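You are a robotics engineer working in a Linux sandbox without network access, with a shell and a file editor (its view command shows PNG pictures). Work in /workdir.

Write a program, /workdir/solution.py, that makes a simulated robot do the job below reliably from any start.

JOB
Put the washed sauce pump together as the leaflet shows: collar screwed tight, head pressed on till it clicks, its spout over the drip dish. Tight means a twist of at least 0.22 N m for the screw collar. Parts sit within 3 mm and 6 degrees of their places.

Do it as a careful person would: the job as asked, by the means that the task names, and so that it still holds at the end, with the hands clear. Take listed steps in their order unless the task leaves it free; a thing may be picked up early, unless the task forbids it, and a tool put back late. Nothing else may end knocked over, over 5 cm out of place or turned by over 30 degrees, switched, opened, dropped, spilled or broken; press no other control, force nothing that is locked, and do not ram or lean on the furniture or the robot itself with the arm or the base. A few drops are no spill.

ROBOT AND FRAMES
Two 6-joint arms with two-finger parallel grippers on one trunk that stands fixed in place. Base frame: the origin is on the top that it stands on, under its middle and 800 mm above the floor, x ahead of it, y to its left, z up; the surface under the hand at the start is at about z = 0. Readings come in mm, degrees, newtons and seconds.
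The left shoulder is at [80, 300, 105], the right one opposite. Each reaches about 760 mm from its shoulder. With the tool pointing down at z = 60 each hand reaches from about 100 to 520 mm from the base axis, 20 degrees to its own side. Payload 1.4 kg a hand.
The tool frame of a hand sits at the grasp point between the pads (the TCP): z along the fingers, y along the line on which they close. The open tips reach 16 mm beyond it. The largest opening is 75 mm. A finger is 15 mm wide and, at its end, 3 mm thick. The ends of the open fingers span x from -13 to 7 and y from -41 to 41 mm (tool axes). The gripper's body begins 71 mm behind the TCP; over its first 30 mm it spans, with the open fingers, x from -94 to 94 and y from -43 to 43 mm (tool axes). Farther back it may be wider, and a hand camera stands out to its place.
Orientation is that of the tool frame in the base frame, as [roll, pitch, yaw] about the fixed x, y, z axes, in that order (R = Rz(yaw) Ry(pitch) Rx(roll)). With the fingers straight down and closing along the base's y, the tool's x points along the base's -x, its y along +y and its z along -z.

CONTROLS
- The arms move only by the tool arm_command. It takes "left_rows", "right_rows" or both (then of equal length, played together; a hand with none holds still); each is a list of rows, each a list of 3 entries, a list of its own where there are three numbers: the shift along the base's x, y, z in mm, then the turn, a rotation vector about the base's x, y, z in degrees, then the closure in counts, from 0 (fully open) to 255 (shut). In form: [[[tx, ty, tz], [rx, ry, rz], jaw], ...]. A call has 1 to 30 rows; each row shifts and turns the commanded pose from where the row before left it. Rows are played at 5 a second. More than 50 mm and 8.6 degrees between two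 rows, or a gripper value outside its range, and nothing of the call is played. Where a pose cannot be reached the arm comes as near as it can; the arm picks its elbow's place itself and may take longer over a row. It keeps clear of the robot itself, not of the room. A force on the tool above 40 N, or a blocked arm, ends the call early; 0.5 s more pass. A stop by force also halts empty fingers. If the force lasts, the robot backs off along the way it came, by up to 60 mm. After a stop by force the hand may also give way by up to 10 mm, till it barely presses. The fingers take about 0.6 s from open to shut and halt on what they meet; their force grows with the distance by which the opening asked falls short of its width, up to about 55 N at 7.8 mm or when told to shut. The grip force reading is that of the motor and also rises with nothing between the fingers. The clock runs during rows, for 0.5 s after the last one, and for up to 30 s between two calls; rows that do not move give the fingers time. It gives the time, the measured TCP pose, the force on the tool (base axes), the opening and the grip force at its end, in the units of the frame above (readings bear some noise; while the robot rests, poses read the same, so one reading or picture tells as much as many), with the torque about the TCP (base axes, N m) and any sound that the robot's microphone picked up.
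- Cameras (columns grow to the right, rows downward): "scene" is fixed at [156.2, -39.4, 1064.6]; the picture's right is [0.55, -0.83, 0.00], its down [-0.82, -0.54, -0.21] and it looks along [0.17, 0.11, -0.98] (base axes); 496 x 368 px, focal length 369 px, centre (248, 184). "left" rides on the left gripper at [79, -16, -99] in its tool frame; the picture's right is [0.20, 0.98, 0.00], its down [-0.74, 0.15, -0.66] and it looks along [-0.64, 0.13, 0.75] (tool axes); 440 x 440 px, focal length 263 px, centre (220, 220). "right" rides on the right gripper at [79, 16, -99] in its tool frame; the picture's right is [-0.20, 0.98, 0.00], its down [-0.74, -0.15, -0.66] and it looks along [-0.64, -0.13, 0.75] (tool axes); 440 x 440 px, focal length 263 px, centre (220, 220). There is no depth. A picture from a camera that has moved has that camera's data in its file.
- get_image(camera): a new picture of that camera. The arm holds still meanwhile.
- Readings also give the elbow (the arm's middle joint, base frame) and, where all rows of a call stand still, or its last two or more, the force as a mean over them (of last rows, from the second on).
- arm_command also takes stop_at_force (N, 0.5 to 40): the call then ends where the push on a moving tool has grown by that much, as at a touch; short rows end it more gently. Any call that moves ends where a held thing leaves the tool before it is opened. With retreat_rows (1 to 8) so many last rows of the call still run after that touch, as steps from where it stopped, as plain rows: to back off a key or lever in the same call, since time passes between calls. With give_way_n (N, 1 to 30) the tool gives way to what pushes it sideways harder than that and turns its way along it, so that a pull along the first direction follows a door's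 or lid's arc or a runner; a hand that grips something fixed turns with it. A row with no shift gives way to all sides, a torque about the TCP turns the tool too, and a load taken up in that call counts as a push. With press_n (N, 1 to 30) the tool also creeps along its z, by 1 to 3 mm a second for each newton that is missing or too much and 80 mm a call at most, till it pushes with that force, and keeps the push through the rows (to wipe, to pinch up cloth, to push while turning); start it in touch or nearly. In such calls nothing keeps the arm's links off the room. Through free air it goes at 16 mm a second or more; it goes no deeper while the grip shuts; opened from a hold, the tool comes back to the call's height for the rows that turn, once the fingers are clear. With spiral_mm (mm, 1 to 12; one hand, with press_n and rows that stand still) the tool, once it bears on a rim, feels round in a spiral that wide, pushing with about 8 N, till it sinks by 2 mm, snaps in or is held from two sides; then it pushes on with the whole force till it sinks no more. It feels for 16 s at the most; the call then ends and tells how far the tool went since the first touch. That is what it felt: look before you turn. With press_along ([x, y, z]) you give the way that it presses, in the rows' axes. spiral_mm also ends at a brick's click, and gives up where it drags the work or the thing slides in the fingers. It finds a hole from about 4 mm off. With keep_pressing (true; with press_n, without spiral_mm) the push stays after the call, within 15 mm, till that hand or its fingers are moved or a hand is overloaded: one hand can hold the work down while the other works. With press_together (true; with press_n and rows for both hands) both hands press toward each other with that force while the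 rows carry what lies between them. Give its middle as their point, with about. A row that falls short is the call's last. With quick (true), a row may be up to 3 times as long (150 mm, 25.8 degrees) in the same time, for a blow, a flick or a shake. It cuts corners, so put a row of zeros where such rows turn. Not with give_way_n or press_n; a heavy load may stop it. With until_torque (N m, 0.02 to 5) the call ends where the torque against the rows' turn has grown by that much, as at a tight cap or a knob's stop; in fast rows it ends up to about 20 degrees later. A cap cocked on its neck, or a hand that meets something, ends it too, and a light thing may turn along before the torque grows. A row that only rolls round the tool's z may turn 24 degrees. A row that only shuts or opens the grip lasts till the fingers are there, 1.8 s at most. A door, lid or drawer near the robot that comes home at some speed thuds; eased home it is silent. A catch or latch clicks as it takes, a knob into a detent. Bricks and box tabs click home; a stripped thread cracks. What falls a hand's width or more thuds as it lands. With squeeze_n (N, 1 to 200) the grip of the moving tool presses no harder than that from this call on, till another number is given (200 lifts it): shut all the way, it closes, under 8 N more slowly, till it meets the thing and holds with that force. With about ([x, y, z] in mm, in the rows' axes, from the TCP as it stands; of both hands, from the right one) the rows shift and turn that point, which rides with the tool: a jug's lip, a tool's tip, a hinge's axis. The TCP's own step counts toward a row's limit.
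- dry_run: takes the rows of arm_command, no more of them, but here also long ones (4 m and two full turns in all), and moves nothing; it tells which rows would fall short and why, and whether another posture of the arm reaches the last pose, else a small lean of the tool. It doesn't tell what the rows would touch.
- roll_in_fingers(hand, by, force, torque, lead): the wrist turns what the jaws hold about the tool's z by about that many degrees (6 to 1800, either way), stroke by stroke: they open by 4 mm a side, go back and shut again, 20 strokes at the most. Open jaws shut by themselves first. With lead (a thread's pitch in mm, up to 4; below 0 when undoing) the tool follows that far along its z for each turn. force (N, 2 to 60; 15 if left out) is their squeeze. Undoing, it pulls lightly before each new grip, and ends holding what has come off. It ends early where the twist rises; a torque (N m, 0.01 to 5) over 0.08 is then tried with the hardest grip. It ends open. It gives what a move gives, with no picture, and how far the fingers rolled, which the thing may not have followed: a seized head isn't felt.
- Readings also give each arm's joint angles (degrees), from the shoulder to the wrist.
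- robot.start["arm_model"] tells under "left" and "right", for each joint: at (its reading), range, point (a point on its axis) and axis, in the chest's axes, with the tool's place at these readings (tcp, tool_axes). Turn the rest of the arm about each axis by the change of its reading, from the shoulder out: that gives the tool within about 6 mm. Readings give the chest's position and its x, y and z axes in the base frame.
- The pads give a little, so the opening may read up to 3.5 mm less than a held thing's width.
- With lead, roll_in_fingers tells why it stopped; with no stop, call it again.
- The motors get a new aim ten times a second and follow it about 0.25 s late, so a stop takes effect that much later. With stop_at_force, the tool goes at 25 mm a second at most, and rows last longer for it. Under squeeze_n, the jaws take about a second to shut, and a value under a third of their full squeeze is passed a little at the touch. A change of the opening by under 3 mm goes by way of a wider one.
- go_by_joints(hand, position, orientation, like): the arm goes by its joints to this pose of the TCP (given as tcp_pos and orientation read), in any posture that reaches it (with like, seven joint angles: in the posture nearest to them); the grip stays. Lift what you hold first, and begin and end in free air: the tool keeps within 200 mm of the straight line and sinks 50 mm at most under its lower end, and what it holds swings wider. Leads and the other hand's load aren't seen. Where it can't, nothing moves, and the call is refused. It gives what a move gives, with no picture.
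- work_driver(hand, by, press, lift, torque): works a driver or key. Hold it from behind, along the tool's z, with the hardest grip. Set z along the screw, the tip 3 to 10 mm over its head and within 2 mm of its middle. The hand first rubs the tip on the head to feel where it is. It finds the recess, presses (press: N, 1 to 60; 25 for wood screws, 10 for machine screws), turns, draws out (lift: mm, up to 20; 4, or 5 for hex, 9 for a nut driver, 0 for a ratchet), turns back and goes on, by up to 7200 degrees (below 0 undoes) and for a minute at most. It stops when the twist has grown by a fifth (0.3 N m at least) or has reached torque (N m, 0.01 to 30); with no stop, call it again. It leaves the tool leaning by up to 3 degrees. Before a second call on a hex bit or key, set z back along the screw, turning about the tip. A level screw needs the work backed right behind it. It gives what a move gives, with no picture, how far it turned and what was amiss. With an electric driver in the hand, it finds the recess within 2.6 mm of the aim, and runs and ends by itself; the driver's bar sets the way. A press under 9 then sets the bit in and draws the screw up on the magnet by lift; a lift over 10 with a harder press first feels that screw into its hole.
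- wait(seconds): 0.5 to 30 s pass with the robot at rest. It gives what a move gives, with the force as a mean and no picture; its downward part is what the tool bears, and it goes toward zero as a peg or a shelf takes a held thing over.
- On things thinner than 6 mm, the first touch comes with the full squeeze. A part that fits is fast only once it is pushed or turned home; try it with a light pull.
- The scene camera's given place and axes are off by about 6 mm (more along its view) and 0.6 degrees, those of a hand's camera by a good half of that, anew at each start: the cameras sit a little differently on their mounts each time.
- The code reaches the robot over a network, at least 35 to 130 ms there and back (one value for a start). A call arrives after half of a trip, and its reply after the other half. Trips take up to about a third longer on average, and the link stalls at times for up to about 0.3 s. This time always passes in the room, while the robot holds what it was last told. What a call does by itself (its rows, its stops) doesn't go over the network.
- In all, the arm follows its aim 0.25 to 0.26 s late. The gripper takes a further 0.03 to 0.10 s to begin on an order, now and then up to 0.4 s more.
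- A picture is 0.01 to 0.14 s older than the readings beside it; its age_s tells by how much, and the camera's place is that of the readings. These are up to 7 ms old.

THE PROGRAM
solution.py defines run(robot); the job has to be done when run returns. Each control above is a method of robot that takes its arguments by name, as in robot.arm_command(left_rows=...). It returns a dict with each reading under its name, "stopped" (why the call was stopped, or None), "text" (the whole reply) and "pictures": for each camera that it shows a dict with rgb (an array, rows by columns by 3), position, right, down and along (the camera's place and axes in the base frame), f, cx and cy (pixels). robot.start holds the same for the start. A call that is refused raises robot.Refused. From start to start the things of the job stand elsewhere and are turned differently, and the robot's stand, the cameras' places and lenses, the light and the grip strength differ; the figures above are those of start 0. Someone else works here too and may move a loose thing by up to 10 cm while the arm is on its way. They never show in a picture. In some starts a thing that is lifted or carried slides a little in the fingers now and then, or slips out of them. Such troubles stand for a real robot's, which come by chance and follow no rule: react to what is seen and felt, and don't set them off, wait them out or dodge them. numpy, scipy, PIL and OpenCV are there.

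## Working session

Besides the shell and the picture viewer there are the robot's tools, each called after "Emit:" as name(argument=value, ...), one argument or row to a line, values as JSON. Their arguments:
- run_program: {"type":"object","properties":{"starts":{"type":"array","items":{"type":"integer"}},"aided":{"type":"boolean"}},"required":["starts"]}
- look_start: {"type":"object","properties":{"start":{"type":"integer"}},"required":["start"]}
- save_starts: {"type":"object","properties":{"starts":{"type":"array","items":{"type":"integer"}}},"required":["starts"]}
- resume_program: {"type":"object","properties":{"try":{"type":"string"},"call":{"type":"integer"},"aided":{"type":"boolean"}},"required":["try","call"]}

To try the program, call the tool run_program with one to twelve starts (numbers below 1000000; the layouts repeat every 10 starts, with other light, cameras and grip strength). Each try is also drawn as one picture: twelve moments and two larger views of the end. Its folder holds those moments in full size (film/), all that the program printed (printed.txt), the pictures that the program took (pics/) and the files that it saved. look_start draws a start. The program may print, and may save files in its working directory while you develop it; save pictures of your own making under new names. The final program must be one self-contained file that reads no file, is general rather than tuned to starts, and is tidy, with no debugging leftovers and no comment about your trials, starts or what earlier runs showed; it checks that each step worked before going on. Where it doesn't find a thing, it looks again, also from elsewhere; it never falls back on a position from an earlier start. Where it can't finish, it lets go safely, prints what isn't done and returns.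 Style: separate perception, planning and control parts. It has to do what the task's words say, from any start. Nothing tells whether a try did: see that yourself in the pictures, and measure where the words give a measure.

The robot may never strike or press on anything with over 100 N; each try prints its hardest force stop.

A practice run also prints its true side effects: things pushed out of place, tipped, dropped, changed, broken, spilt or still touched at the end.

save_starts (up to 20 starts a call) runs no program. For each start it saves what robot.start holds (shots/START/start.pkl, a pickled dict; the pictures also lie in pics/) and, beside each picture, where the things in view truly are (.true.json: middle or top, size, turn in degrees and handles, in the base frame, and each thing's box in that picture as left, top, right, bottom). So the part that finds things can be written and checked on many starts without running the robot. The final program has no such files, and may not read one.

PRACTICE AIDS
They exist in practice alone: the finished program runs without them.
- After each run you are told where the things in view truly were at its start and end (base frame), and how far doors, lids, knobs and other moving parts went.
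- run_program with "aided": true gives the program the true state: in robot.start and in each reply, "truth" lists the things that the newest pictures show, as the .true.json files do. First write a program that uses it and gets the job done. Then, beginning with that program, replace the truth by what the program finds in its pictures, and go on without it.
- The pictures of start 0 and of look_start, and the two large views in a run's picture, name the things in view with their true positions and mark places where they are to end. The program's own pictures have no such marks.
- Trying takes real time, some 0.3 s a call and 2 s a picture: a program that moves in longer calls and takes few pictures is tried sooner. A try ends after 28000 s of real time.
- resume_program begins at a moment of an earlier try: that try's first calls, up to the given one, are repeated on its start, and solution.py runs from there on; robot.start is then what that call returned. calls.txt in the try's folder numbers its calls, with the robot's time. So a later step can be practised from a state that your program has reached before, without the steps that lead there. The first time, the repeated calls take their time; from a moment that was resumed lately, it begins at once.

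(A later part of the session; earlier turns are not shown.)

```bash
cd /workdir/dev; cat src/60_plan.py
```

```text
# =====================================================================================
# Planning: room to move, grasps, views and routes
# =====================================================================================

class NoWay(Trouble):
    """The arm cannot get there."""


@lru_cache(maxsize=None)
def hand_balls(gap):
    """Balls (x, y, z, radius) around the gripper and its camera; all but the fingertips have some slack."""
    finger = [(x, 1.5, 14.5, 1.8) for x in (-10, -2.5, 5)] + [(x, 2.5, 4, 2.5) for x in (-15, -5, 5)] + \
        [(x, 4, -10, 5) for x in (-23, -10, 3)] + [(x, 7, -25, 9) for x in (-33, -16, 0)] + \
        [(x, 11, -45, 14) for x in (-46, -24, -2)]
    balls = [(x, side * (gap / 2 + y), z, r) for x, y, z, r in finger for side in (1, -1)]
    balls += [(x, y, -84, 27) for x in (-72, -40, -6) for y in (-40, 0, 40)]
    balls += [(-44, 0, z, 44) for z in (-125, -166, -200)]
    return np.array(balls + [(82, 14, -104, 24), (82, -14, -104, 24), (45, 0, -112, 24)])


def arm_balls(hand, q, gap):
    """Centres and radii of balls around an arm, for any number of postures."""
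    points, axes, tool = chain(hand, q)
    shoulder, elbow, wrist, hub = (points[..., j, :] for j in range(1, 5))
    bracket = elbow + 55 * unit(np.cross(wrist - elbow, axes[..., 2, :]))
    links = [bracket + t * (wrist - bracket) for t in (0, 0.25, 0.5, 0.75, 1)]
    links += [0.4 * shoulder + 0.6 * elbow, elbow, hub, hub + 70 * axes[..., 4, :]]
    balls = hand_balls(round(gap))
    return np.concatenate([tool(balls[:, :3]), np.stack(links, -2)], -2), np.r_[balls[:, 3], [50] * len(links)]


MAST = Shape().drum(45, 0, 1100, (30, 0))
LEAFLET = Shape().box(400, 620, -100, 330, (200, 0))
LEFT_BORDER = Shape().box(900, 400, -100, 1000, (330, 520)).drum(42, 0, 60, (-50, 255)).box(290, 60, 0, 32, (165, 248))


class Room:
    """All that one arm has to keep clear of, as things stand now."""

    def __init__(self, belief, hand, without=(), other_arm=True):
        self.hand, self.belief = hand, belief
        board = belief.pose("board").p
        self.obstacles = [(MAST, Pose()), (LEFT_BORDER, Pose(board)),
                          (LEAFLET, Pose((board[0] + 215, board[1] - 50, CLOTH_Z), spin(1, rad(15))))]
        self.obstacles += [(SHAPES[name], belief.pose(name)) for name in belief.things()
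                           if name not in without and belief.root(name) != hand]
        self.load = [belief.value[name](SHAPES[name].cloud) for name in belief.things()
                     if name not in without and belief.parent[name] == hand]
        other = other_hand(hand)
        self.other = arm_balls(other, belief.joints[other], belief.gaps[other]) if other_arm else None

    def distance(self, points, radii, floor=CLOTH_Z):
        """For each ball, its least distance to anything."""
        least = points[..., 2] - floor
        for shape, pose in self.obstacles:
            local = pose.local(points)
            near = norm(local - shape.middle, axis=-1) - shape.extent - radii < 40
            if near.any():
                least[near] = np.minimum(least[near], shape.distance(local[near]))
        if self.other is not None:
            centres, sizes = (a[self.other[1] > 12] for a in self.other)
            apart = cdist(points.reshape(-1, 3), centres) - sizes - 15
            least = np.minimum(least, apart.min(1).reshape(least.shape))
        return least - radii

    def distances(self, q, gap, floor=CLOTH_Z):
        """How far the balls of the arm and its load stay from everything in these true postures."""
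        points, radii = arm_balls(self.hand, q, gap)
        for cloud in self.load:
            points = np.concatenate([points, forward(self.hand, q)(cloud)], -2)
            radii = np.r_[radii, np.zeros(len(cloud))]
        return self.distance(points, radii, floor)

    def clearance(self, q, gap, floor=CLOTH_Z):
        return self.distances(q, gap, floor).min(-1)

    def merit(self, stages):
        """Rates candidates that each pass through some stages of (tool poses, gap). Unfit ones get -inf."""
        postures, margins = zip(*(inverse(self.hand, tool) for tool, _ in stages))
        margin = np.degrees(np.min(margins, 0))
        fit = (margin > 1) & (np.abs(np.array(postures) - postures[0]).max((0, -1)) < rad(50))
        fit &= (np.abs(stages[0][0].R[..., 2, 1]) < 0.3) & (wrist_reach(self.hand, np.array(postures)).min(0) > 55)
        tips, body = np.full(margin.shape, 3.0), np.full(margin.shape, 12.0)
        for q, (_, gap) in zip(postures, stages):
            if fit.any():
                distances = self.distances(q[fit], gap)
                tips[fit] = np.minimum(tips[fit], distances[:, :FINGERTIP_BALLS].min(1))
                body[fit] = np.minimum(body[fit], distances[:, FINGERTIP_BALLS:].min(1))
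                fit &= np.minimum(tips, body) > -3
        merit = np.interp(margin, (1, 4, 14), (-3, 1, 3.5)) + np.interp(tips, (-3, 0.5, 3), (-7, 0, 1)) + \
            np.interp(body, (-3, 0.5, 12), (-7, 0, 3))
        return np.where(fit, merit, -np.inf)

    def route(self, goal, gap, floor):
        """Postures (as read) by which the arm gets to `goal` above the loose things, with as much room as there is."""
        error = self.belief.value[self.hand][OFFSET]
        ends = np.array([self.belief.joints[self.hand], goal])
        at_ends, tips = self.distances(ends + error, gap, floor), forward(self.hand, ends).p
        for seed, (room, growth) in enumerate(((20, 0.2), (14, 0.1), (9, 0.04), (5, 0))):
            def free(q):
                away = cdist(forward(self.hand, q).p, tips) + 100 * cdist(q, ends)
                needed = np.minimum(room, (at_ends - 2 + growth * away[..., None]).min(1))
                return (self.distances(q + error, gap, floor) >= needed).all(1) & (wrist_reach(self.hand, q) > 50)

            path = connect(ends, self.waypoints(ends, seed), free)
            if path:
                return path
        raise NoWay(f"the {self.hand} arm finds no free way")

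    def waypoints(self, ends, seed):
        """Postures above and behind both ends, and random ones in between."""
        random, tools = np.random.default_rng(seed), forward(self.hand, ends)
        near = [inverse(self.hand, tools.moved(up * UP - back * tools.axis))[0]
                for up, back in ((30, 0), (60, 0), (100, 0), (20, 40), (60, 60))]
        between = ends[0] + np.outer(random.uniform(-0.2, 1.2, 600).clip(0, 1), ends[1] - ends[0])
        scatter = random.standard_normal((600, 6)) * random.uniform(0.05, 0.5, (600, 1))
        nodes = np.vstack([*near, PARKED[self.hand], between + scatter])
        return nodes[(np.minimum(nodes - JOINT_LOW, JOINT_HIGH - nodes) > rad(3)).all(1)]


def connect(ends, nodes, free):
    """The cheapest chain of straight, free joint moves from one end to the other; None if there is none."""
    def passable(a, b):
        return free(np.linspace(a, b, 3 + int(np.abs(a - b).max() / rad(1.5)))).all()

    if passable(*ends):
        return [ends[1]]
    nodes = np.vstack([ends, nodes[free(nodes)][:90]])
    cost, checked = cdist(nodes * JOINT_EFFORT, nodes * JOINT_EFFORT) ** 1.2 + 0.15, set()
    for _ in range(300):
        before = dijkstra(cost, indices=1, return_predecessors=True)[1]
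        if before[0] < 0:
            break
        path = [0]
        while path[-1] != 1:
            path.append(before[path[-1]])
        for a, b in zip(path, path[1:]):
            if (a, b) not in checked and not passable(nodes[a], nodes[b]):
                cost[a, b] = cost[b, a] = 0
                break
            checked.add((a, b))
        else:
            return list(nodes[path[1:]])
    return None


FINGERTIP_BALLS = 18
TRAVEL_Z, SURVEY_Z = 85.0, 150.0
JOINT_EFFORT = np.array([1, 1, 1, 0.6, 0.6, 0.3])
PARKED = {hand: inverse(hand, Pose((250, y, 260), tool_axes(heading, rad(-35))))[0]
          for hand, y, heading in (("left", 305, 0), ("right", -400, rad(-20)))}


def other_hand(hand):
    return HANDS[hand == "left"]


@dataclass(frozen=True)
class Grip:
    """A way to hold a part: across `width` at `height` on its axis, `bite` beyond the TCP.

    `flat` tells that the pads square the part up; `across` limits the headings by their cosine.
    """
    width: float
    height: float
    bite: float
    bonus: float = 0.0
    flat: bool = True
    across: tuple = (0.0, 1.0)
    pad_x: float = -3.0

    @property
    def opening(self):
        return min(self.width + 22, FULL_OPENING)


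@dataclass(frozen=True)
class Part:
    """Where a part belongs on its base. It first meets something `entry` above that seat and is let go `drop` above."""
    base: str
    seat: tuple
    entry: float
    drop: float
    symmetry: int
    grips: tuple
    over_stem: bool = False


ROUND = 36
PARTS = {
    "dish": Part("stand", (*POCKET_AT, 7.5), 7, 0, 2,
                 (Grip(68.7, 19.5, 7, 1, across=(0, 0.01)), Grip(68.7, 19.5, 10, across=(0, 0.01)),
                  Grip(48.5, 19.5, 7, 1, across=(0.999, 1)))),
    "lid": Part("stand", (*PAN_AT, 90), 10, 0, 2, (Grip(38.8, 23, 8, 1), Grip(38.8, 24, 10))),
    "barrel": Part("lid", (0, 0, -56), 85, 14, ROUND, (Grip(37.3, 86.5, 6, 1, False), Grip(27.3, 68, 6))),
    "ball": Part("barrel", (0, 0, 4), 84, 85, ROUND,
                 (Grip(14, 7, 11, 1, False, pad_x=-1), Grip(14, 7, 12, 0, False, pad_x=1))),
    "spring": Part("barrel", (0, 0, 20), 68, 53, ROUND, (Grip(18.4, 31, 6, 1), Grip(18.4, 32, 10))),
    "piston": Part("barrel", (0, 0, 60), 28, 0, ROUND, (Grip(10, 62, 4, 1), Grip(10, 62, 11))),
    "collar": Part("lid", (0, 0, 26), 39, 0, ROUND, (Grip(52.3, 12, 6, 1), Grip(52.3, 12, 9)), True),
    "head": Part("stand", (*PAN_AT, 152), 17, 0, 1,
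                 (Grip(39.2, 27, 4, 1, False, (0, 0.7)), Grip(39.2, 27, 4, 0, False, (0.7, 1))), True),
}
COLLAR_TIGHT_Z, HEAD_CATCH = 17.5, 6.0
HEADINGS = rad(np.arange(ROUND) * 360 / ROUND)
LEANS = rad([-130, -115, -100, -90, -80, -70, -60, -50, -43, -36, -30, -24, -17, -10, 0, 10, 20, 35, 45, 55, 65, 80, 95,
             110, 120, 130])
HOVER, STAND_OFF, LIFT = 7.0, 55.0, 45.0


@dataclass
class Grasp:
    merit: float = -np.inf
    hand: str = None
    grip: Grip = None
    tool: Pose = None


def grasp_poses(grip):
    """Tool poses in the part's frame, by lean and heading."""
    R = tool_axes(HEADINGS[None], LEANS[:, None])
    return Pose(grip.height * UP - R @ (grip.pad_x, 0, grip.bite), R)


@lru_cache(maxsize=None)
def grasp_merits(name, grip):
    """Rates the grasps on the part alone: the hand must not touch it but with the pads."""
    balls = hand_balls(round(grip.width + 3))
    fit = (SHAPES[name].distance(grasp_poses(grip)(balls[:, :3])) - balls[:, 3]).min(-1) > -0.5
    fit &= (grip.across[0] <= np.abs(np.cos(HEADINGS))) & (np.abs(np.cos(HEADINGS)) <= grip.across[1])
    return np.where(fit, grip.bonus - np.minimum(4 * (LEANS[:, None] - rad(-10)) ** 2, 3), -np.inf)


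def backed(tool, distance):
    return tool.moved(-distance * tool.axis)


def pick_merits(room, name, pose, grip):
    """Rates the grasps on a part that lies at `pose`, by lean and heading."""
    tools = pose @ grasp_poses(grip)
    stages = [(backed(tools, d), grip.opening) for d in (0, 15, 35, STAND_OFF)]
    stages += [(tools.moved(h * UP), grip.width) for h in (LIFT / 2, LIFT)]
    return room.merit(stages) + grasp_merits(name, grip) - 30 * tools.R[..., 2, 1] ** 2


def place_merits(room, grip, tools, axis, entry, drop):
    """Rates tool poses that have the part on its seat."""
    last = tools.moved(drop * axis)
    stages = [(tools.moved(h * axis), grip.width) for h in (drop, (drop + entry) / 2, entry + HOVER + 12)]
    return room.merit(stages + [(backed(last, d), grip.opening) for d in (0, 15, 35)])


def seat_merits(room, name, grip):
    """Rates the grasps by how well they let the part be put on its seat."""
    part = PARTS[name]
    seat = room.belief.pose(part.base) @ Pose(part.seat)
    merits = place_merits(room, grip, seat @ grasp_poses(grip), seat.axis, part.entry, part.drop)
    return np.max([np.roll(merits, shift, 1) for shift in range(0, ROUND, ROUND // part.symmetry)], 0)


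def best_grasp(merits):
    """The best of the ratings, which are given by (hand, grip)."""
    hand, grip = max(merits, key=lambda key: merits[key].max())
    choice = np.unravel_index(merits[hand, grip].argmax(), merits[hand, grip].shape)
    return Grasp(merits[hand, grip][choice], hand, grip, grasp_poses(grip)[choice])


def surface_under(belief, points):
    """The height of the board or the cloth under each set of points; NaN across an edge."""
    board = belief.pose("board")
    beyond = np.abs(board.local(points)[..., :2]).max(-1) - BOARD_SIZE / 2
    on_cloth = (beyond > 2) & (points[..., 0] > board.p[0] - 125) & (np.abs(points[..., 1] - board.p[1]) < 300)
    return np.select([(beyond < -2).all(-1), on_cloth.all(-1)], [BOARD_Z, CLOTH_Z], np.nan)


def free_spots(belief, name, attitude, count):
    """Some well-spread places between the arms to set the part down, each with the turns that fit there."""
    room, board, spots = Room(belief, "left", [name], other_arm=False), belief.pose("board").p, []
    cloud = Pose(np.zeros((ROUND, 3)), spin(2, HEADINGS))(np.unique(attitude(SHAPES[name].cloud) * (1, 1, 0), axis=0))
    sizes = np.zeros(cloud.shape[1])
    for x in np.arange(-110, 170, 15):
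        for y in np.arange(-250, 130, 15):
            points = cloud + (board[0] + x, board[1] + y, 0)
            heights = surface_under(belief, points)
            if np.isfinite(heights).any():
                z = np.nanmax(heights)
                low, middle, high = (room.distance(points + (BOARD_Z + h) * UP, sizes, 0).min(1) for h in (6, 18, 40))
                clear = (heights == z) & (low > 5.5) & (middle > 12) & (high > 15)
                if clear.any():
                    spot = standing(board[0] + x, board[1] + y, z)
                    spots.append((norm(spot.p[:2] - (330, 20)) - 2 * clear.sum() - 3 * high[clear].mean(), spot, clear))
    chosen = []
    for _, spot, clear in sorted(spots, key=lambda entry: entry[0]):
        if all(norm(spot.p - other.p) > 35 for other, _ in chosen):
            chosen.append((spot, clear))
    return chosen[:count]


def stopovers(belief, name):
    """Poses in which the part may be set down, each with the turns about its own axis that fit."""
    found = free_spots(belief, name, Pose(), 14)
    if belief.pose(name).axis[2] < 0.7 and name in LYING:
        for spot, clear in free_spots(belief, name, LYING[name], 4):
            found += [(spot @ Pose(R=spin(2, heading)) @ LYING[name], np.ones(ROUND, bool))
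                      for heading in HEADINGS[::3][clear[::3]]]
    return found


def plan_transfer(belief, name, failed):
    """A grasp that takes the part to its seat or, failing that, to a spot (also returned) from where one does."""
    rooms = {hand: Room(belief, hand, [name], other_arm=False) for hand in HANDS}
    ways = [(hand, grip) for hand in HANDS for grip in PARTS[name].grips]
    picking = {way: pick_merits(rooms[way[0]], name, belief.pose(name), way[1]) for way in ways}
    for grasp in failed:
        for hand, grip in ways:
            likeness = (grasp_poses(grip).R * grasp.tool.R).sum((-1, -2))
            picking[hand, grip] -= (hand == grasp.hand) * np.interp(likeness, (2.3, 3), (0.5, 2.5))
    seating = {way: seat_merits(rooms[way[0]], name, way[1]) for way in ways}
    best = best_grasp({way: picking[way] + seating[way] for way in ways})
    if best.merit > 8:
        return best, None
    merit, goal = best.merit + 3, None
    for spot, clear in stopovers(belief, name):
        there = {way: pick_merits(rooms[way[0]], name, spot, way[1]) for way in ways}
        for turn in np.flatnonzero(clear):
            first, second = (best_grasp({way: other[way] + np.roll(there[way], -turn, 1) for way in ways})
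                             for other in (picking, seating))
            both = min(first.merit + 3, second.merit) + 0.1 * (first.merit + second.merit - 26)
            if both > merit:
                merit, best, goal = both, first, spot @ Pose(R=spin(2, HEADINGS[turn]))
    if not np.isfinite(best.merit):
        raise Trouble(f"neither hand can take the {name} to its place")
    return best, goal


def plan_strokes(belief, grip):
    """Hand, lean and the first and last heading (in the lid's frame) of the longest stroke round the collar."""
    tools = belief.pose("lid") @ Pose(belief.value["collar"].p) @ grasp_poses(grip)
    best = (0,)
    for hand in HANDS:
        merits = Room(belief, hand, ["collar"], other_arm=False).merit(
            [(tools, FULL_OPENING), (tools.moved(-4 * UP), FULL_OPENING), (backed(tools, 35), FULL_OPENING)])
        q = inverse(hand, tools)[0]
        for least in (3, 0, -4):
            fit = (merits > least) & (np.abs(q - np.roll(q, 1, 1)).max(-1) < rad(25))
            for i, j in np.argwhere(fit):
                steps = np.roll(fit[i], -j)[:15].cumprod().sum() - 1
                if steps > 2:
                    best = max(best, (20 + 2 * least + steps - 6 * abs(LEANS[i]), hand, LEANS[i],
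                                      HEADINGS[j] + HEADINGS[steps], HEADINGS[j]))
    if len(best) == 1:
        raise Trouble("neither hand can turn the collar")
    return best[1:]


def view_poses(hand, targets, distances, random):
    """Random tool poses whose camera has the targets in the free part of its picture."""
    count = len(targets)
    R = tool_axes(random.uniform(-np.pi, np.pi, count), random.uniform(rad(-60), rad(50), count)) @ \
        spin(0, random.normal(0, 0.2, count))
    sight = unit(np.c_[random.uniform(-0.3, 0.3, count), random.uniform(-0.5, -0.25, count), np.ones(count)])
    away = -(R @ MOUNT[hand].R @ sight[..., None])[..., 0]
    tools = Pose(targets + distances[:, None] * away - R @ MOUNT[hand].p, R)
    q, margin = inverse(hand, tools)
    fit = (margin > rad(7)) & (wrist_reach(hand, q) > 70)
    return tools[fit], q[fit], away[fit], distances[fit]


def plan_view(belief, hand, target, prefer, keep_off=(), sees_past=()):
    """Readings at which the hand's camera sees `target`. `prefer` rates the directions to look from."""
    random, count = np.random.default_rng(2), 20000
    tools, q, away, distance = view_poses(hand, np.tile(target, (count, 1)), random.uniform(130, 330, count), random)
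    merit = prefer(away) - distance / 100 - 0.3 * norm((q - belief.joints[hand]) * JOINT_EFFORT, axis=1)
    order = np.argsort(-merit)[:700]
    for i in order[Room(belief, hand).clearance(q[order], FULL_OPENING, TRAVEL_Z) > 22]:
        points, radii = arm_balls(hand, q[i], FULL_OPENING)
        eye = target + distance[i] * away[i]
        if all((cdist(points, centres) - radii[:, None] - sizes).min() > 40 for centres, sizes in keep_off) and \
                not any(shape.hides(at.local(target[None]), at.local(eye), 1.0)[0] for shape, at in sees_past):
            return belief.readings_for(hand, tools[i])
    raise NoWay(f"the {hand} camera has no view of that")


def plan_survey(belief, hands, cells, count, floor, distances, seed):
    """Postures, as (hand, readings), from which the cameras together see the cells best."""
    random, views = np.random.default_rng(seed), []
    screens = [(SHAPES[name], belief.pose(name)) for name in belief.things() if name == "stand"]
    for hand in hands:
        tools, q, _, _ = view_poses(hand, random.choice(cells, 9000), random.uniform(*distances, 9000), random)
        for i in np.flatnonzero(Room(belief, hand, other_arm=False).clearance(q[:900], FULL_OPENING, floor) > 25):
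            camera = tools[i] @ MOUNT[hand]
            local, rays = camera.local(cells), camera.p - cells
            x, y = local[:, :2].T / np.maximum(local[:, 2], 1)
            free = (np.abs(x) < 0.78) & (y > -0.78) & ((y < -0.2) | ((np.abs(x) < 0.2) & (y < 0.35)))
            for shape, pose in screens:
                free &= ~shape.hides(pose.local(cells), pose.local(camera.p), 0)
            nearness = np.exp(-(norm(rays, axis=1) / (1.25 * distances[1])) ** 2)
            views.append((hand, q[i], free * np.maximum(unit(rays)[:, 2], 0) ** 1.5 * nearness))
    need, chosen = np.ones(len(cells)), []
    for _ in range(count if views else 0):
        hand, q, quality = max(views, key=lambda view: view[2] @ need)
        need = need * (1 - quality) ** 2.5
        chosen.append((hand, q))
        views = [view for view in views if view[0] != hand or np.abs(view[1] - q).max() > rad(25)] or views
    return chosen
```

```bash
cd /workdir/dev; cat src/70_control.py src/80_job.py
```

```text
# =====================================================================================
# Control: rows for the arms
# =====================================================================================

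STICTION = rad([0.33, 0.5, -0.55, 0.5, 0.35, 0.33])
SETTLING = np.outer([0.8, -0.65, 0.5, -0.4, 0.3, -0.2, 0.1, 0], rad([0.7, 1, -1, 1, 1, 1]))
STIFFNESS = np.array([80.0, 80, 80, 10, 10, 10])


class Stopped(Trouble):
    """The robot ended a move early."""


def eased(count):
    """Shares of the way for about `count` rows that start and end gently."""
    steps = np.r_[0.5, np.ones(max(int(np.ceil(count - 1.2)), 0)), 0.5, 0.2]
    return np.cumsum(steps) / steps.sum()


def trembling(postures):
    """The postures with a small tremor, which keeps the joints from sticking."""
    postures = np.vstack([postures, postures[-1], postures[-1], postures[-1]])
    sizes = 0.7 * (-1.0) ** np.arange(len(postures))
    sizes[-2:] *= (0.8, 0)
    return postures + np.outer(sizes, STICTION)


class Arms:
    """Moves the arms and keeps the belief's readings up to date."""

    def __init__(self, robot, belief):
        self.robot, self.belief, self.reply = robot, belief, robot.start
        self.aim, self.opening = dict(belief.joints), dict.fromkeys(HANDS, FULL_OPENING)

    def take(self, reply):
        self.reply = reply
        self.belief.read({hand: read_joints(reply, hand) for hand in HANDS},
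                         {hand: reply[hand + "_finger_gap"] for hand in HANDS})

    def shoot(self, camera):
        data = self.robot.get_image(camera=camera)["pictures"][camera]
        return Shot(camera, data, dict(self.belief.joints), dict(self.belief.gaps))

    def play(self, hand, postures, openings=None, **options):
        """Sends the postures as rows. Raises Stopped if the robot ends them early."""
        poses = forward(hand, np.vstack([self.aim[hand], postures]))
        openings = np.broadcast_to(self.opening[hand] if openings is None else openings, len(postures))
        steps = [poses[i + 1].twist_from(poses[i]) for i in range(len(postures))]
        if any(norm(step[:3]) > 49.5 or norm(step[3:]) > rad(8.55) for step in steps):
            raise NoWay(f"the {hand} arm cannot move that way")
        rows = [[step[:3].tolist(), np.degrees(step[3:]).tolist(), round(255 * (1 - opening / FULL_OPENING))]
                for step, opening in zip(steps, openings)]
        self.opening[hand] = float(openings[-1])
        for first in range(0, len(rows), 30):
            self.take(self.robot.arm_command(**{hand + "_rows": rows[first:first + 30]}, **options))
            if self.reply["stopped"]:
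                self.rest(hand)
                raise Stopped(self.reply["stopped"])
        self.aim[hand] = np.array(postures[-1])

    def rest(self, hand):
        """Takes the posture that the arm has come to as the one that it was told."""
        self.aim[hand] = self.belief.joints[hand]

    def settle(self, hand, postures, openings=None):
        """Plays the postures and ends with a fading shake, which brings the joints to where they are told."""
        self.play(hand, np.vstack([postures, postures[-1] + SETTLING]), openings)
        self.rest(hand)

    def travel(self, hand, goal, opening=None, floor=TRAVEL_Z, precise=False):
        """Goes to the readings `goal` by a free way."""
        postures = [self.aim[hand]]
        for q in Room(self.belief, hand).route(goal, max(self.belief.gaps[hand], opening or 0), floor):
            poses = forward(hand, np.linspace(postures[-1], q, 11))
            steps = np.array([poses[i + 1].twist_from(poses[i]) for i in range(10)])
            count = 10 * max(norm(steps[:, :3], axis=1).max() / 36, norm(steps[:, 3:], axis=1).max() / rad(8),
                             np.abs(q - postures[-1]).max() / rad(80))
            postures += list(postures[-1] + np.outer(eased(count), q - postures[-1]))
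        if precise:
            self.settle(hand, np.array(postures[1:]), opening)
        else:
            self.play(hand, np.array(postures[1:] + [goal]), opening)

    def line(self, hand, tool, step):
        """Postures along the straight way to a true tool pose."""
        start = forward(hand, self.aim[hand])
        twist = forward(hand, self.belief.readings_for(hand, tool)).twist_from(start)
        shares = eased(max(norm(twist[:3]) / step, norm(twist[3:]) / rad(min(step, 6))))
        postures, margins = inverse(hand, Pose(start.p + np.outer(shares, twist[:3]),
                                               exp(np.outer(shares, twist[3:])) @ start.R))
        if margins.min() < rad(-2):
            raise NoWay(f"the {hand} hand cannot reach there")
        return postures

    def glide(self, hand, tool, step=10.0):
        self.play(hand, self.line(hand, tool, step))

    def steer(self, hand, tool):
        """Goes straight to a pose in free air, as exactly as may be."""
        self.settle(hand, self.line(hand, tool, 10.0))

    def creep(self, hand, tool, step=2.5):
        """Goes slowly and straight, near things or in touch with them."""
        self.play(hand, trembling(self.line(hand, tool, step)))

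    def correct(self, hand, tool, axes=np.eye(3)):
        """Creeps on by what the tool is still off a pose, along the given axes only."""
        error = tool.p - self.belief.pose(hand).p
        self.creep(hand, self.told(hand).moved(axes @ error))

    def bear(self, hand, point, force=(0, 0, 0), torque=(0, 0, 0)):
        """Pushes (N) and twists (N m) at a point that the hand holds, by aiming the soft joints beyond where they are."""
        q, at = self.belief.joints[hand], self.belief.pose(hand).local(point)
        points, axes, tool = chain(hand, q)
        goal = q + (np.cross(axes, tool(at) - points) @ force / 1000 + axes @ torque) / STIFFNESS
        step = forward(hand, goal).twist_from(forward(hand, self.aim[hand]))
        shares = eased(max(norm(step[:3]) / 12, norm(step[3:]) / rad(3), 3))
        self.play(hand, np.vstack([trembling(self.aim[hand] + np.outer(shares, goal - self.aim[hand])), goal, goal]))

    def told(self, hand):
        """The true tool pose that the arm is aiming at."""
        return self.belief.tool(hand, self.aim[hand])[0]

    def jaws(self, hand, *openings, **options):
        self.play(hand, np.tile(self.aim[hand], (len(openings), 1)), np.clip(openings, 0, FULL_OPENING), **options)

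    def park(self, hand, floor=TRAVEL_Z):
        if np.abs(self.aim[hand] - PARKED[hand]).max() > rad(3):
            self.travel(hand, PARKED[hand], floor=floor)

    def rise(self, hand):
        """Leaves the start pose upward, before anything is known of what lies around."""
        tool = forward(hand, self.aim[hand])
        high = inverse(hand, Pose(tool.p + 90 * UP, tool.R @ spin(1, rad(-20))))[0]
        self.play(hand, np.vstack([a + np.outer(eased(6), b - a)
                                   for a, b in ((self.aim[hand], high), (high, PARKED[hand]))]))


# =====================================================================================
# The job
# =====================================================================================

class GiveUp(Trouble):
    """Trying again would not help."""


class Lost(Trouble):
    """A thing is not where it was thought to be."""

    def __init__(self, name):
        super().__init__(f"the {name} is not where it was")
        self.name = name


@dataclass
class Hold:
    """A part in a hand, on its way to a seat in the frame of `base` (None: the table)."""
    belief: Belief
    name: str
    hand: str
    grip: Grip
    base: str = None
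    seat: Pose = None
    over_stem: bool = False

    def seat_pose(self):
        """The seat's place, with the axes of the base; for a part that goes over the stem, right below its top."""
        seat = self.belief.pose(self.base) @ Pose(self.seat.p)
        if self.over_stem:
            seat = seat @ Pose(seat.local(self.belief.pose("piston")(STEM_TOP * UP)) * (1, 1, 0))
        return seat

    def tool_at(self, height):
        """The tool pose that has the part so far above its seat."""
        return self.seat_pose() @ Pose(height * UP, self.seat.R) @ self.belief.value[self.name].inv()

    def offset(self):
        return self.seat_pose().inv() @ self.belief.pose(self.name) @ Pose(R=self.seat.R.T)

    def gripped(self):
        return self.grip.width - 6 < self.belief.gaps[self.hand] < self.grip.width + 3

    def upsets(self):
        """How the part may have slid between the pads, and how the stand may have been pushed."""
        return {self.name: (spread((3, 0.3, 3), (1, 6, 1)), self.grip.height * UP), **STAND_UPSET}


STAND_UPSET = {"stand": (spread((4, 4, 0.7), (0.7, 0.7, 3)), (0, 0, 0))}
TIGHTENING, TIGHT_READING = 0.5, 0.33


class Job:
    def __init__(self, robot):
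        self.robot, self.hold = robot, None
        scene = robot.start["pictures"]["scene"]
        axes = Rotation.from_matrix(np.c_[scene["right"], scene["down"], scene["along"]]).as_matrix()
        self.belief = Belief({hand: read_joints(robot.start, hand) for hand in HANDS}, Pose(scene["position"], axes))
        self.arms = Arms(robot, self.belief)

    # ---------------------------------------------------------------------- looking

    def look(self, camera, upsets=None):
        return self.belief.look(self.arms.shoot(camera).picture(), upsets)

    def tour(self, views, floor):
        """Takes a picture from each (hand, readings) that can be got to, one arm after the other."""
        shots = []
        for hand in HANDS:
            postures = [q for viewer, q in views if viewer == hand]
            if postures:
                self.arms.park(other_hand(hand), floor)
            while postures:
                postures.sort(key=lambda q: -norm((q - self.belief.joints[hand]) * JOINT_EFFORT))
                with suppress(NoWay):
                    self.arms.travel(hand, postures.pop(), FULL_OPENING, floor)
                    shots.append(self.arms.shoot(hand))
        return shots

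    def survey(self):
        """Finds the board, the arms' errors, the stand and the parts."""
        belief, start = self.belief, self.robot.start["pictures"]
        for hand in HANDS:
            belief.see_fingers(Picture(hand, start[hand], start[hand]["rgb"]))
        for hand in HANDS:
            self.arms.rise(hand)
        shots = [self.arms.shoot("scene")]
        if not find_board(belief, shots[0]):
            raise Trouble("the drying board does not show")
        rim = belief.pose("board")(BOARD_PLATE.outline(UP)[0][::3])
        overviews = {hand: plan_survey(belief, [hand], rim, 3, SURVEY_Z, (260, 420), 0) for hand in HANDS}
        for view in overviews["left"]:
            for shot in self.tour([view], SURVEY_Z):
                belief.see_board_roughly(shot.board_picture())
                shots.append(shot)
        closer = plan_survey(belief, HANDS, work_area(belief, 20), 12, SURVEY_Z, (170, 320), 0)
        survey = Survey(belief, shots + self.tour(overviews["right"] + closer, SURVEY_Z))
        survey.calibrate()
        for name in survey.find(SOUGHT, work_area(belief, TILE)):
            self.search(name)

    def search(self, name):
        """Looks for a thing anew: near where it last was, if that is known, and then everywhere."""
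        belief, floor, last = self.belief, SURVEY_Z, None
        if name in belief.value:
            last = belief.pose(name).p
            floor = max([floor] + [belief.pose(thing)(SHAPES[thing].cloud)[:, 2].max() for thing in belief.things()
                                   if belief.root(thing) == name == "stand"])
            belief.drop(name)
        hands = [hand for hand in HANDS if self.hold is None or hand != self.hold.hand]
        for seed, (around, count) in enumerate(((last, 6), (None, 12), (None, 16))):
            views = plan_survey(belief, hands, work_area(belief, 20, around), count, floor, (170, floor + 170), seed + 1)
            survey = Survey(belief, self.tour(views, floor) + [self.arms.shoot("scene")])
            if not survey.find([name], work_area(belief, TILE, around)):
                return
        raise GiveUp(f"the {name} cannot be found")

    def watch(self, hold, *cameras):
        """Looks at the held part, and at the stand if that is where it goes."""
        self.belief.loosen(hold.name, spread((0.3, 0.1, 0.3), (0.2, 0.5, 0.2)), hold.grip.height * UP)
        seen = [self.look(camera, hold.upsets()) for camera in cameras]
        verdicts = [looked.get(name) for looked in seen for name in ("stand", "lid") if self.belief.root(name) == "stand"]
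        if hold.base and len(cameras) > 1 and False in verdicts and not any(verdicts):
            raise Lost("stand")

    # ---------------------------------------------------------------------- picking

    def pick(self, name, grasp):
        belief, arms, hand, grip = self.belief, self.arms, grasp.hand, grasp.grip
        upsets = {name: (spread((4, 4, 0.5), (0.5, 0.5, 4)), SHAPES[name].middle)}
        arms.park(other_hand(hand))
        arms.travel(hand, belief.readings_for(hand, backed(belief.pose(name) @ grasp.tool, STAND_OFF)), grip.opening)
        belief.loosen(name, spread((0.7, 0.7, 0.3), 0.3), SHAPES[name].middle)
        self.confirm(name, hand, upsets)
        arms.steer(hand, backed(belief.pose(name) @ grasp.tool, 22))
        self.confirm(name, hand, upsets)
        tool = belief.pose(name) @ grasp.tool
        arms.creep(hand, tool, 5)
        for _ in range(2):
            if norm(tool.p - belief.pose(hand).p) > 1.3:
                arms.correct(hand, tool)
        arms.jaws(hand, grip.width + 6, grip.width, grip.width - 6, 0, 0)
        hold = Hold(belief, name, hand, grip)
        if not hold.gripped():
            arms.jaws(hand, grip.opening, grip.opening)
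            arms.creep(hand, backed(arms.told(hand), STAND_OFF), 8)
            raise Lost(name)
        self.clasp(hold)
        arms.creep(hand, arms.told(hand).moved(LIFT * UP), 8)
        self.watch(hold, hand)

    def confirm(self, name, hand, upsets):
        """Measures a loose part from the hand that is about to take it. Raises Lost if it has gone."""
        picture = self.arms.shoot(hand).picture()
        if not self.belief.look(picture, upsets)[name] and \
                shows(View(picture, self.belief, name), name, self.belief.pose(name)) is False:
            raise Lost(name)

    def clasp(self, hold):
        """The pads have centred the part between them and, if its sides are flat, squared it up."""
        belief, name, grip, point = self.belief, hold.name, hold.grip, hold.grip.height * UP
        self.hold = hold
        belief.attach(name, hold.hand)
        belief.loosen(name, spread((0.6, 3, 0.4), (3, 1, 3) if grip.flat else 1), point)
        held, J = belief.value[name], np.zeros((6, len(belief.P)))
        J[:, belief.slot[name]] = carry_twist(held.R @ point)
        belief.measure(J[1], -held(point)[1], [0.35])
        for axis in [2] * grip.flat + [int(grip.across[1] < 0.1)] * (name == "dish"):
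            direction = belief.value[name].R[:, axis]
            belief.measure(np.cross(direction, (0, 1, 0)) @ J[3:], -direction[1], [rad(0.7)])

    # ---------------------------------------------------------------------- placing

    def bring(self, hold, base, seat, entry, drop, symmetry):
        """Carries the part to above its seat, turned the way that suits the arm best."""
        belief, hand = self.belief, hold.hand
        seats = seat @ Pose(np.zeros((symmetry, 3)), spin(2, HEADINGS[::ROUND // symmetry]))
        tools = belief.pose(base) @ seats @ belief.value[hold.name].inv()
        merits = place_merits(Room(belief, hand, [hold.name], other_arm=False), hold.grip, tools,
                              belief.pose(base).axis, entry, drop) - 30 * tools.R[:, 2, 1] ** 2
        if not np.isfinite(merits.max()):
            raise NoWay(f"the {hold.name} cannot be put in place as it is held")
        hold.base, hold.seat, hold.over_stem = base, seats[merits.argmax()], bool(base) and PARTS[hold.name].over_stem
        self.arms.park(other_hand(hand))
        self.arms.travel(hand, belief.readings_for(hand, hold.tool_at(entry + HOVER + 12)))

    def post_observer(self, hold, entry, drop):
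        """Sets the other hand's camera to look at the seat from the side. Gives the cameras that can see it."""
        belief, hand, other = self.belief, hold.hand, other_hand(hold.hand)
        target = hold.seat_pose()(max(entry, drop) * UP + (0, 0, 5))
        own = unit((belief.pose(hand + " camera").p - target)[:2])
        tools = [hold.tool_at(entry + HOVER + 12), hold.tool_at(drop), backed(hold.tool_at(drop), 35)]

        def prefer(away):
            return -2.5 * np.abs(unit(away[:, :2]) @ own) - 3 * np.abs(away[:, 2] - 0.45)

        screens = [(shape, at) for shape, at, _ in belief.blockers(other, hold.name)
                   if shape.distance(at.local(target)) > 3 and norm(at.p - belief.pose(other).p) > 1]
        busy = [arm_balls(hand, inverse(hand, tool)[0], FULL_OPENING) for tool in tools]
        with suppress(NoWay):
            self.arms.travel(other, plan_view(belief, other, target, prefer, busy, screens), FULL_OPENING)
            return hand, other
        return hand, "scene"

    def align(self, hold, height, cameras):
        """Holds the part right above its seat."""
        for turn in range(5):
            self.arms.steer(hold.hand, hold.tool_at(height))
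            if turn == 0:
                self.watch(hold, *cameras)
            offset = hold.offset()
            if norm(offset.p[:2]) < 0.7 and norm(log(offset.R)) < rad(1.2):
                return

    def sink(self, hold, height, enough, step=2.5):
        """Lowers the part toward `height`; tells whether it got down to `enough`."""
        axis = hold.seat_pose().axis
        self.arms.creep(hold.hand, hold.tool_at(height), step)
        for _ in range(2):
            if hold.offset().p[2] > enough:
                self.arms.correct(hold.hand, hold.tool_at(height).moved(-axis), np.eye(3) - 0.7 * np.outer(axis, axis))
        return hold.offset().p[2] <= enough

    def circle(self, hold, height, enough):
        """Feels for the opening in widening circles, bearing lightly on its rim."""
        middle = forward(hold.hand, self.belief.readings_for(hold.hand, hold.tool_at(height)))
        round_trip = spin(2, np.linspace(0, 2 * np.pi, 11))[:, :, 0] @ hold.seat_pose().R.T
        for radius in (2.5, 4, 5.5):
            q = inverse(hold.hand, middle.moved(radius * round_trip))[0]
            self.arms.play(hold.hand, np.vstack([q, q[:-1].mean(0)]))
            if hold.offset().p[2] <= enough:
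                return True
        return False

    def enter(self, hold, entry, drop, cameras):
        """Gets the part past the rim that it meets at `entry`."""
        depth = max(entry - 8, drop - 2)
        for attempt in range(4):
            self.align(hold, entry + HOVER, cameras)
            if self.sink(hold, depth, entry - 4) or (attempt and self.circle(hold, depth - 2, entry - 4)):
                return
            self.watch(hold, *cameras)
            self.belief.loosen(hold.base, spread(0.4, 0.2))
            self.arms.creep(hold.hand, hold.tool_at(entry + HOVER), 5)
        raise Trouble(f"the {hold.name} does not go in")

    def release(self, hold):
        belief, arms, hand = self.belief, self.arms, hold.hand
        belief.attach(hold.name, hold.base)
        self.hold = None
        arms.jaws(hand, *np.minimum(hold.grip.width + np.array([-3, 1, 5, 10, 22, 22]), FULL_OPENING))
        arms.creep(hand, backed(belief.pose(hand), 35), 8)

    def insert(self, hold):
        belief, name, part = self.belief, hold.name, PARTS[hold.name]
        self.bring(hold, part.base, Pose(part.seat), part.entry, part.drop, part.symmetry)
        belief.loosen("stand", spread(0.3, 0.15))
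        cameras = self.post_observer(hold, part.entry, part.drop)
        self.watch(hold, *cameras)
        if part.drop > part.entry:
            self.align(hold, part.drop + HOVER, cameras)
            self.sink(hold, part.drop, part.drop + 2)
        else:
            self.enter(hold, part.entry, part.drop, cameras)
            hold.over_stem = name == "head"
            if name == "head":
                self.press_head(hold, cameras)
            elif part.drop:
                self.sink(hold, part.drop, part.drop + 3, 4)
            else:
                self.sink(hold, -5, 2, 3)
        self.watch(hold, *cameras)
        self.release(hold)
        belief.loosen("stand", spread(0.5, 0.3))
        if name == "collar":
            belief.put("piston", Pose(PARTS["piston"].seat), spread((0.5, 0.5, 1.5), (1.2, 1.2, 0)), "barrel")
        self.check_seat(hold, cameras)

    def check_seat(self, hold, cameras):
        """Sees where the part has come to rest. Raises Trouble if that is not its seat."""
        belief, name = self.belief, hold.name
        if name in ("ball", "spring"):
            belief.drop(name)
            return
        if PARTS[name].drop:
            belief.put(name, hold.seat, spread((0.5, 0.5, 3), (1, 1, 0)), hold.base)
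        tilt = 3 if name == "piston" else 1
        belief.loosen(name, spread((0.7, 0.7, 1.5), (tilt, tilt, 1)), (0, 0, 6))
        upsets = {name: (spread((2, 2, 7), 3), SHAPES[name].middle), **STAND_UPSET}
        seen = [self.look(camera, upsets)[name] for camera in cameras]
        if False in seen and not any(seen):
            belief.attach(name, None)
            raise Lost(name)
        offset = hold.offset()
        if np.abs(offset.p).max() > 3.5 or norm(log(offset.R)) > rad(9 if name == "piston" else 4.5):
            belief.attach(name, None)
            raise Trouble(f"the {name} does not sit right")

    def set_down(self, hold, spot):
        self.bring(hold, None, spot, 6, 0, ROUND if PARTS[hold.name].symmetry == ROUND else 1)
        self.align(hold, HOVER + 3, [hold.hand])
        self.sink(hold, -2, 1)
        self.release(hold)
        self.belief.loosen(hold.name, spread((1.5, 1.5, 1), (2, 2, 3)), SHAPES[hold.name].middle)
        self.look(hold.hand)

    # ---------------------------------------------------------------------- collar and head

    def screw_collar(self):
        belief, arms, grip = self.belief, self.arms, PARTS["collar"].grips[0]
        hand, lean, first, last = plan_strokes(belief, grip)

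        def tool(heading, sunk=0.0):
            axis = belief.pose("lid") @ Pose((0, 0, belief.value["collar"].p[2] - sunk))
            R = tool_axes(heading, lean)
            return axis @ Pose(grip.height * UP - R @ (grip.pad_x, 0, grip.bite), R)

        def arc(a, b, sunk=0.0):
            return np.array([belief.readings_for(hand, tool(a + t * (b - a), sunk))
                             for t in eased(abs(b - a) / rad(7.5))])

        def heading():
            local = belief.pose("lid").R.T @ belief.pose(hand).R[:, 1]
            return last + wrap(np.arctan2(-local[0], local[1]) - last)

        arms.park(other_hand(hand))
        arms.travel(hand, belief.readings_for(hand, backed(tool(first), 35)), FULL_OPENING)
        self.look(hand, STAND_UPSET)
        arms.steer(hand, tool(first))
        tight = False
        for _ in range(int(rad(2200) / (first - last))):
            arms.jaws(hand, grip.width + 6, 0, 0)
            arms.play(hand, belief.readings_for(hand, tool(first, 6))[None])
            try:
                arms.play(hand, arc(first, last, 6), until_torque=0.3)
            except Stopped:
                tight = self.tighten(hand, heading)
            belief.loosen("stand", spread(0.5, (0.2, 0.2, 1)))
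            belief.loosen("collar", spread((0.3, 0.3, 1), (0.5, 0.5, 0)))
            self.look(hand, {"stand": (spread((6, 6, 0.5), (0.5, 0.5, 15)), (*PAN_AT, 0))})
            arms.jaws(hand, grip.width, FULL_OPENING, FULL_OPENING)
            if tight:
                break
            arms.settle(hand, arc(heading(), first))
        arms.creep(hand, backed(belief.pose(hand), 35), 8)
        self.look(hand, STAND_UPSET)
        if not tight or belief.value["collar"].p[2] > COLLAR_TIGHT_Z + 3.5:
            raise Trouble("the collar does not screw down")

    def tighten(self, hand, heading):
        """Twists the collar with a known torque. Tells whether it withstands that, as measured."""
        axis, middle = self.belief.pose("lid").axis, self.belief.pose("collar")(12 * UP)
        for _ in range(4):
            before = heading()
            self.arms.bear(hand, middle, -2 * axis, -TIGHTENING * axis)
            twist = abs(self.arms.reply[hand + "_wrist_torque"] @ axis)
            if before - heading() < rad(1) and twist > TIGHT_READING:
                self.arms.bear(hand, middle)
                return True
        self.arms.bear(hand, middle)
        return False

    def press_head(self, hold, cameras):
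        """Presses harder and harder along the stem till the head clicks."""
        arms, axis = self.arms, hold.seat_pose().axis
        self.sink(hold, HEAD_CATCH - 4, HEAD_CATCH + 2)
        for force in (6, 12, 16, 20, 24, 28):
            arms.bear(hold.hand, self.belief.pose("head")(15 * UP), -force * axis)
            if arms.reply.get("heard"):
                break
        clicked = bool(arms.reply.get("heard"))
        arms.bear(hold.hand, self.belief.pose("head")(15 * UP))
        if not clicked:
            raise Trouble("the head does not click")

    # ---------------------------------------------------------------------- the whole

    def fit(self, name):
        """Gets one part onto its seat, by way of a stopover if need be, and tries anew after a mishap."""
        failed, mishaps = [], 0
        for _ in range(10):
            grasp = spot = None
            try:
                if self.hold is None:
                    grasp, spot = plan_transfer(self.belief, name, failed)
                    self.pick(name, grasp)
                if spot is None:
                    return self.insert(self.hold)
                self.set_down(self.hold, spot)
            except GiveUp:
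                raise
            except Trouble as trouble:
                mishaps += 1
                if mishaps > 2:
                    raise
                failed += [grasp] * (grasp is not None)
                self.recover(trouble)
        raise GiveUp(f"the {name} cannot be got into place")

    def recover(self, trouble):
        hold = self.hold
        if hold is not None and not hold.gripped():
            self.belief.attach(hold.name, None)
            self.hold, trouble = None, Lost(hold.name)
        if isinstance(trouble, Lost):
            self.search(trouble.name)
        elif hold is not None:
            self.arms.creep(hold.hand, self.belief.pose(hold.hand).moved(20 * UP), 8)

    def run(self):
        self.survey()
        for name in PARTS:
            self.fit(name)
            if name == "collar":
                self.screw_collar()
        for hand in HANDS:
            self.arms.park(hand)


def run(robot):
    try:
        Job(robot).run()
    except Trouble as trouble:
        print("Not done:", trouble)
```

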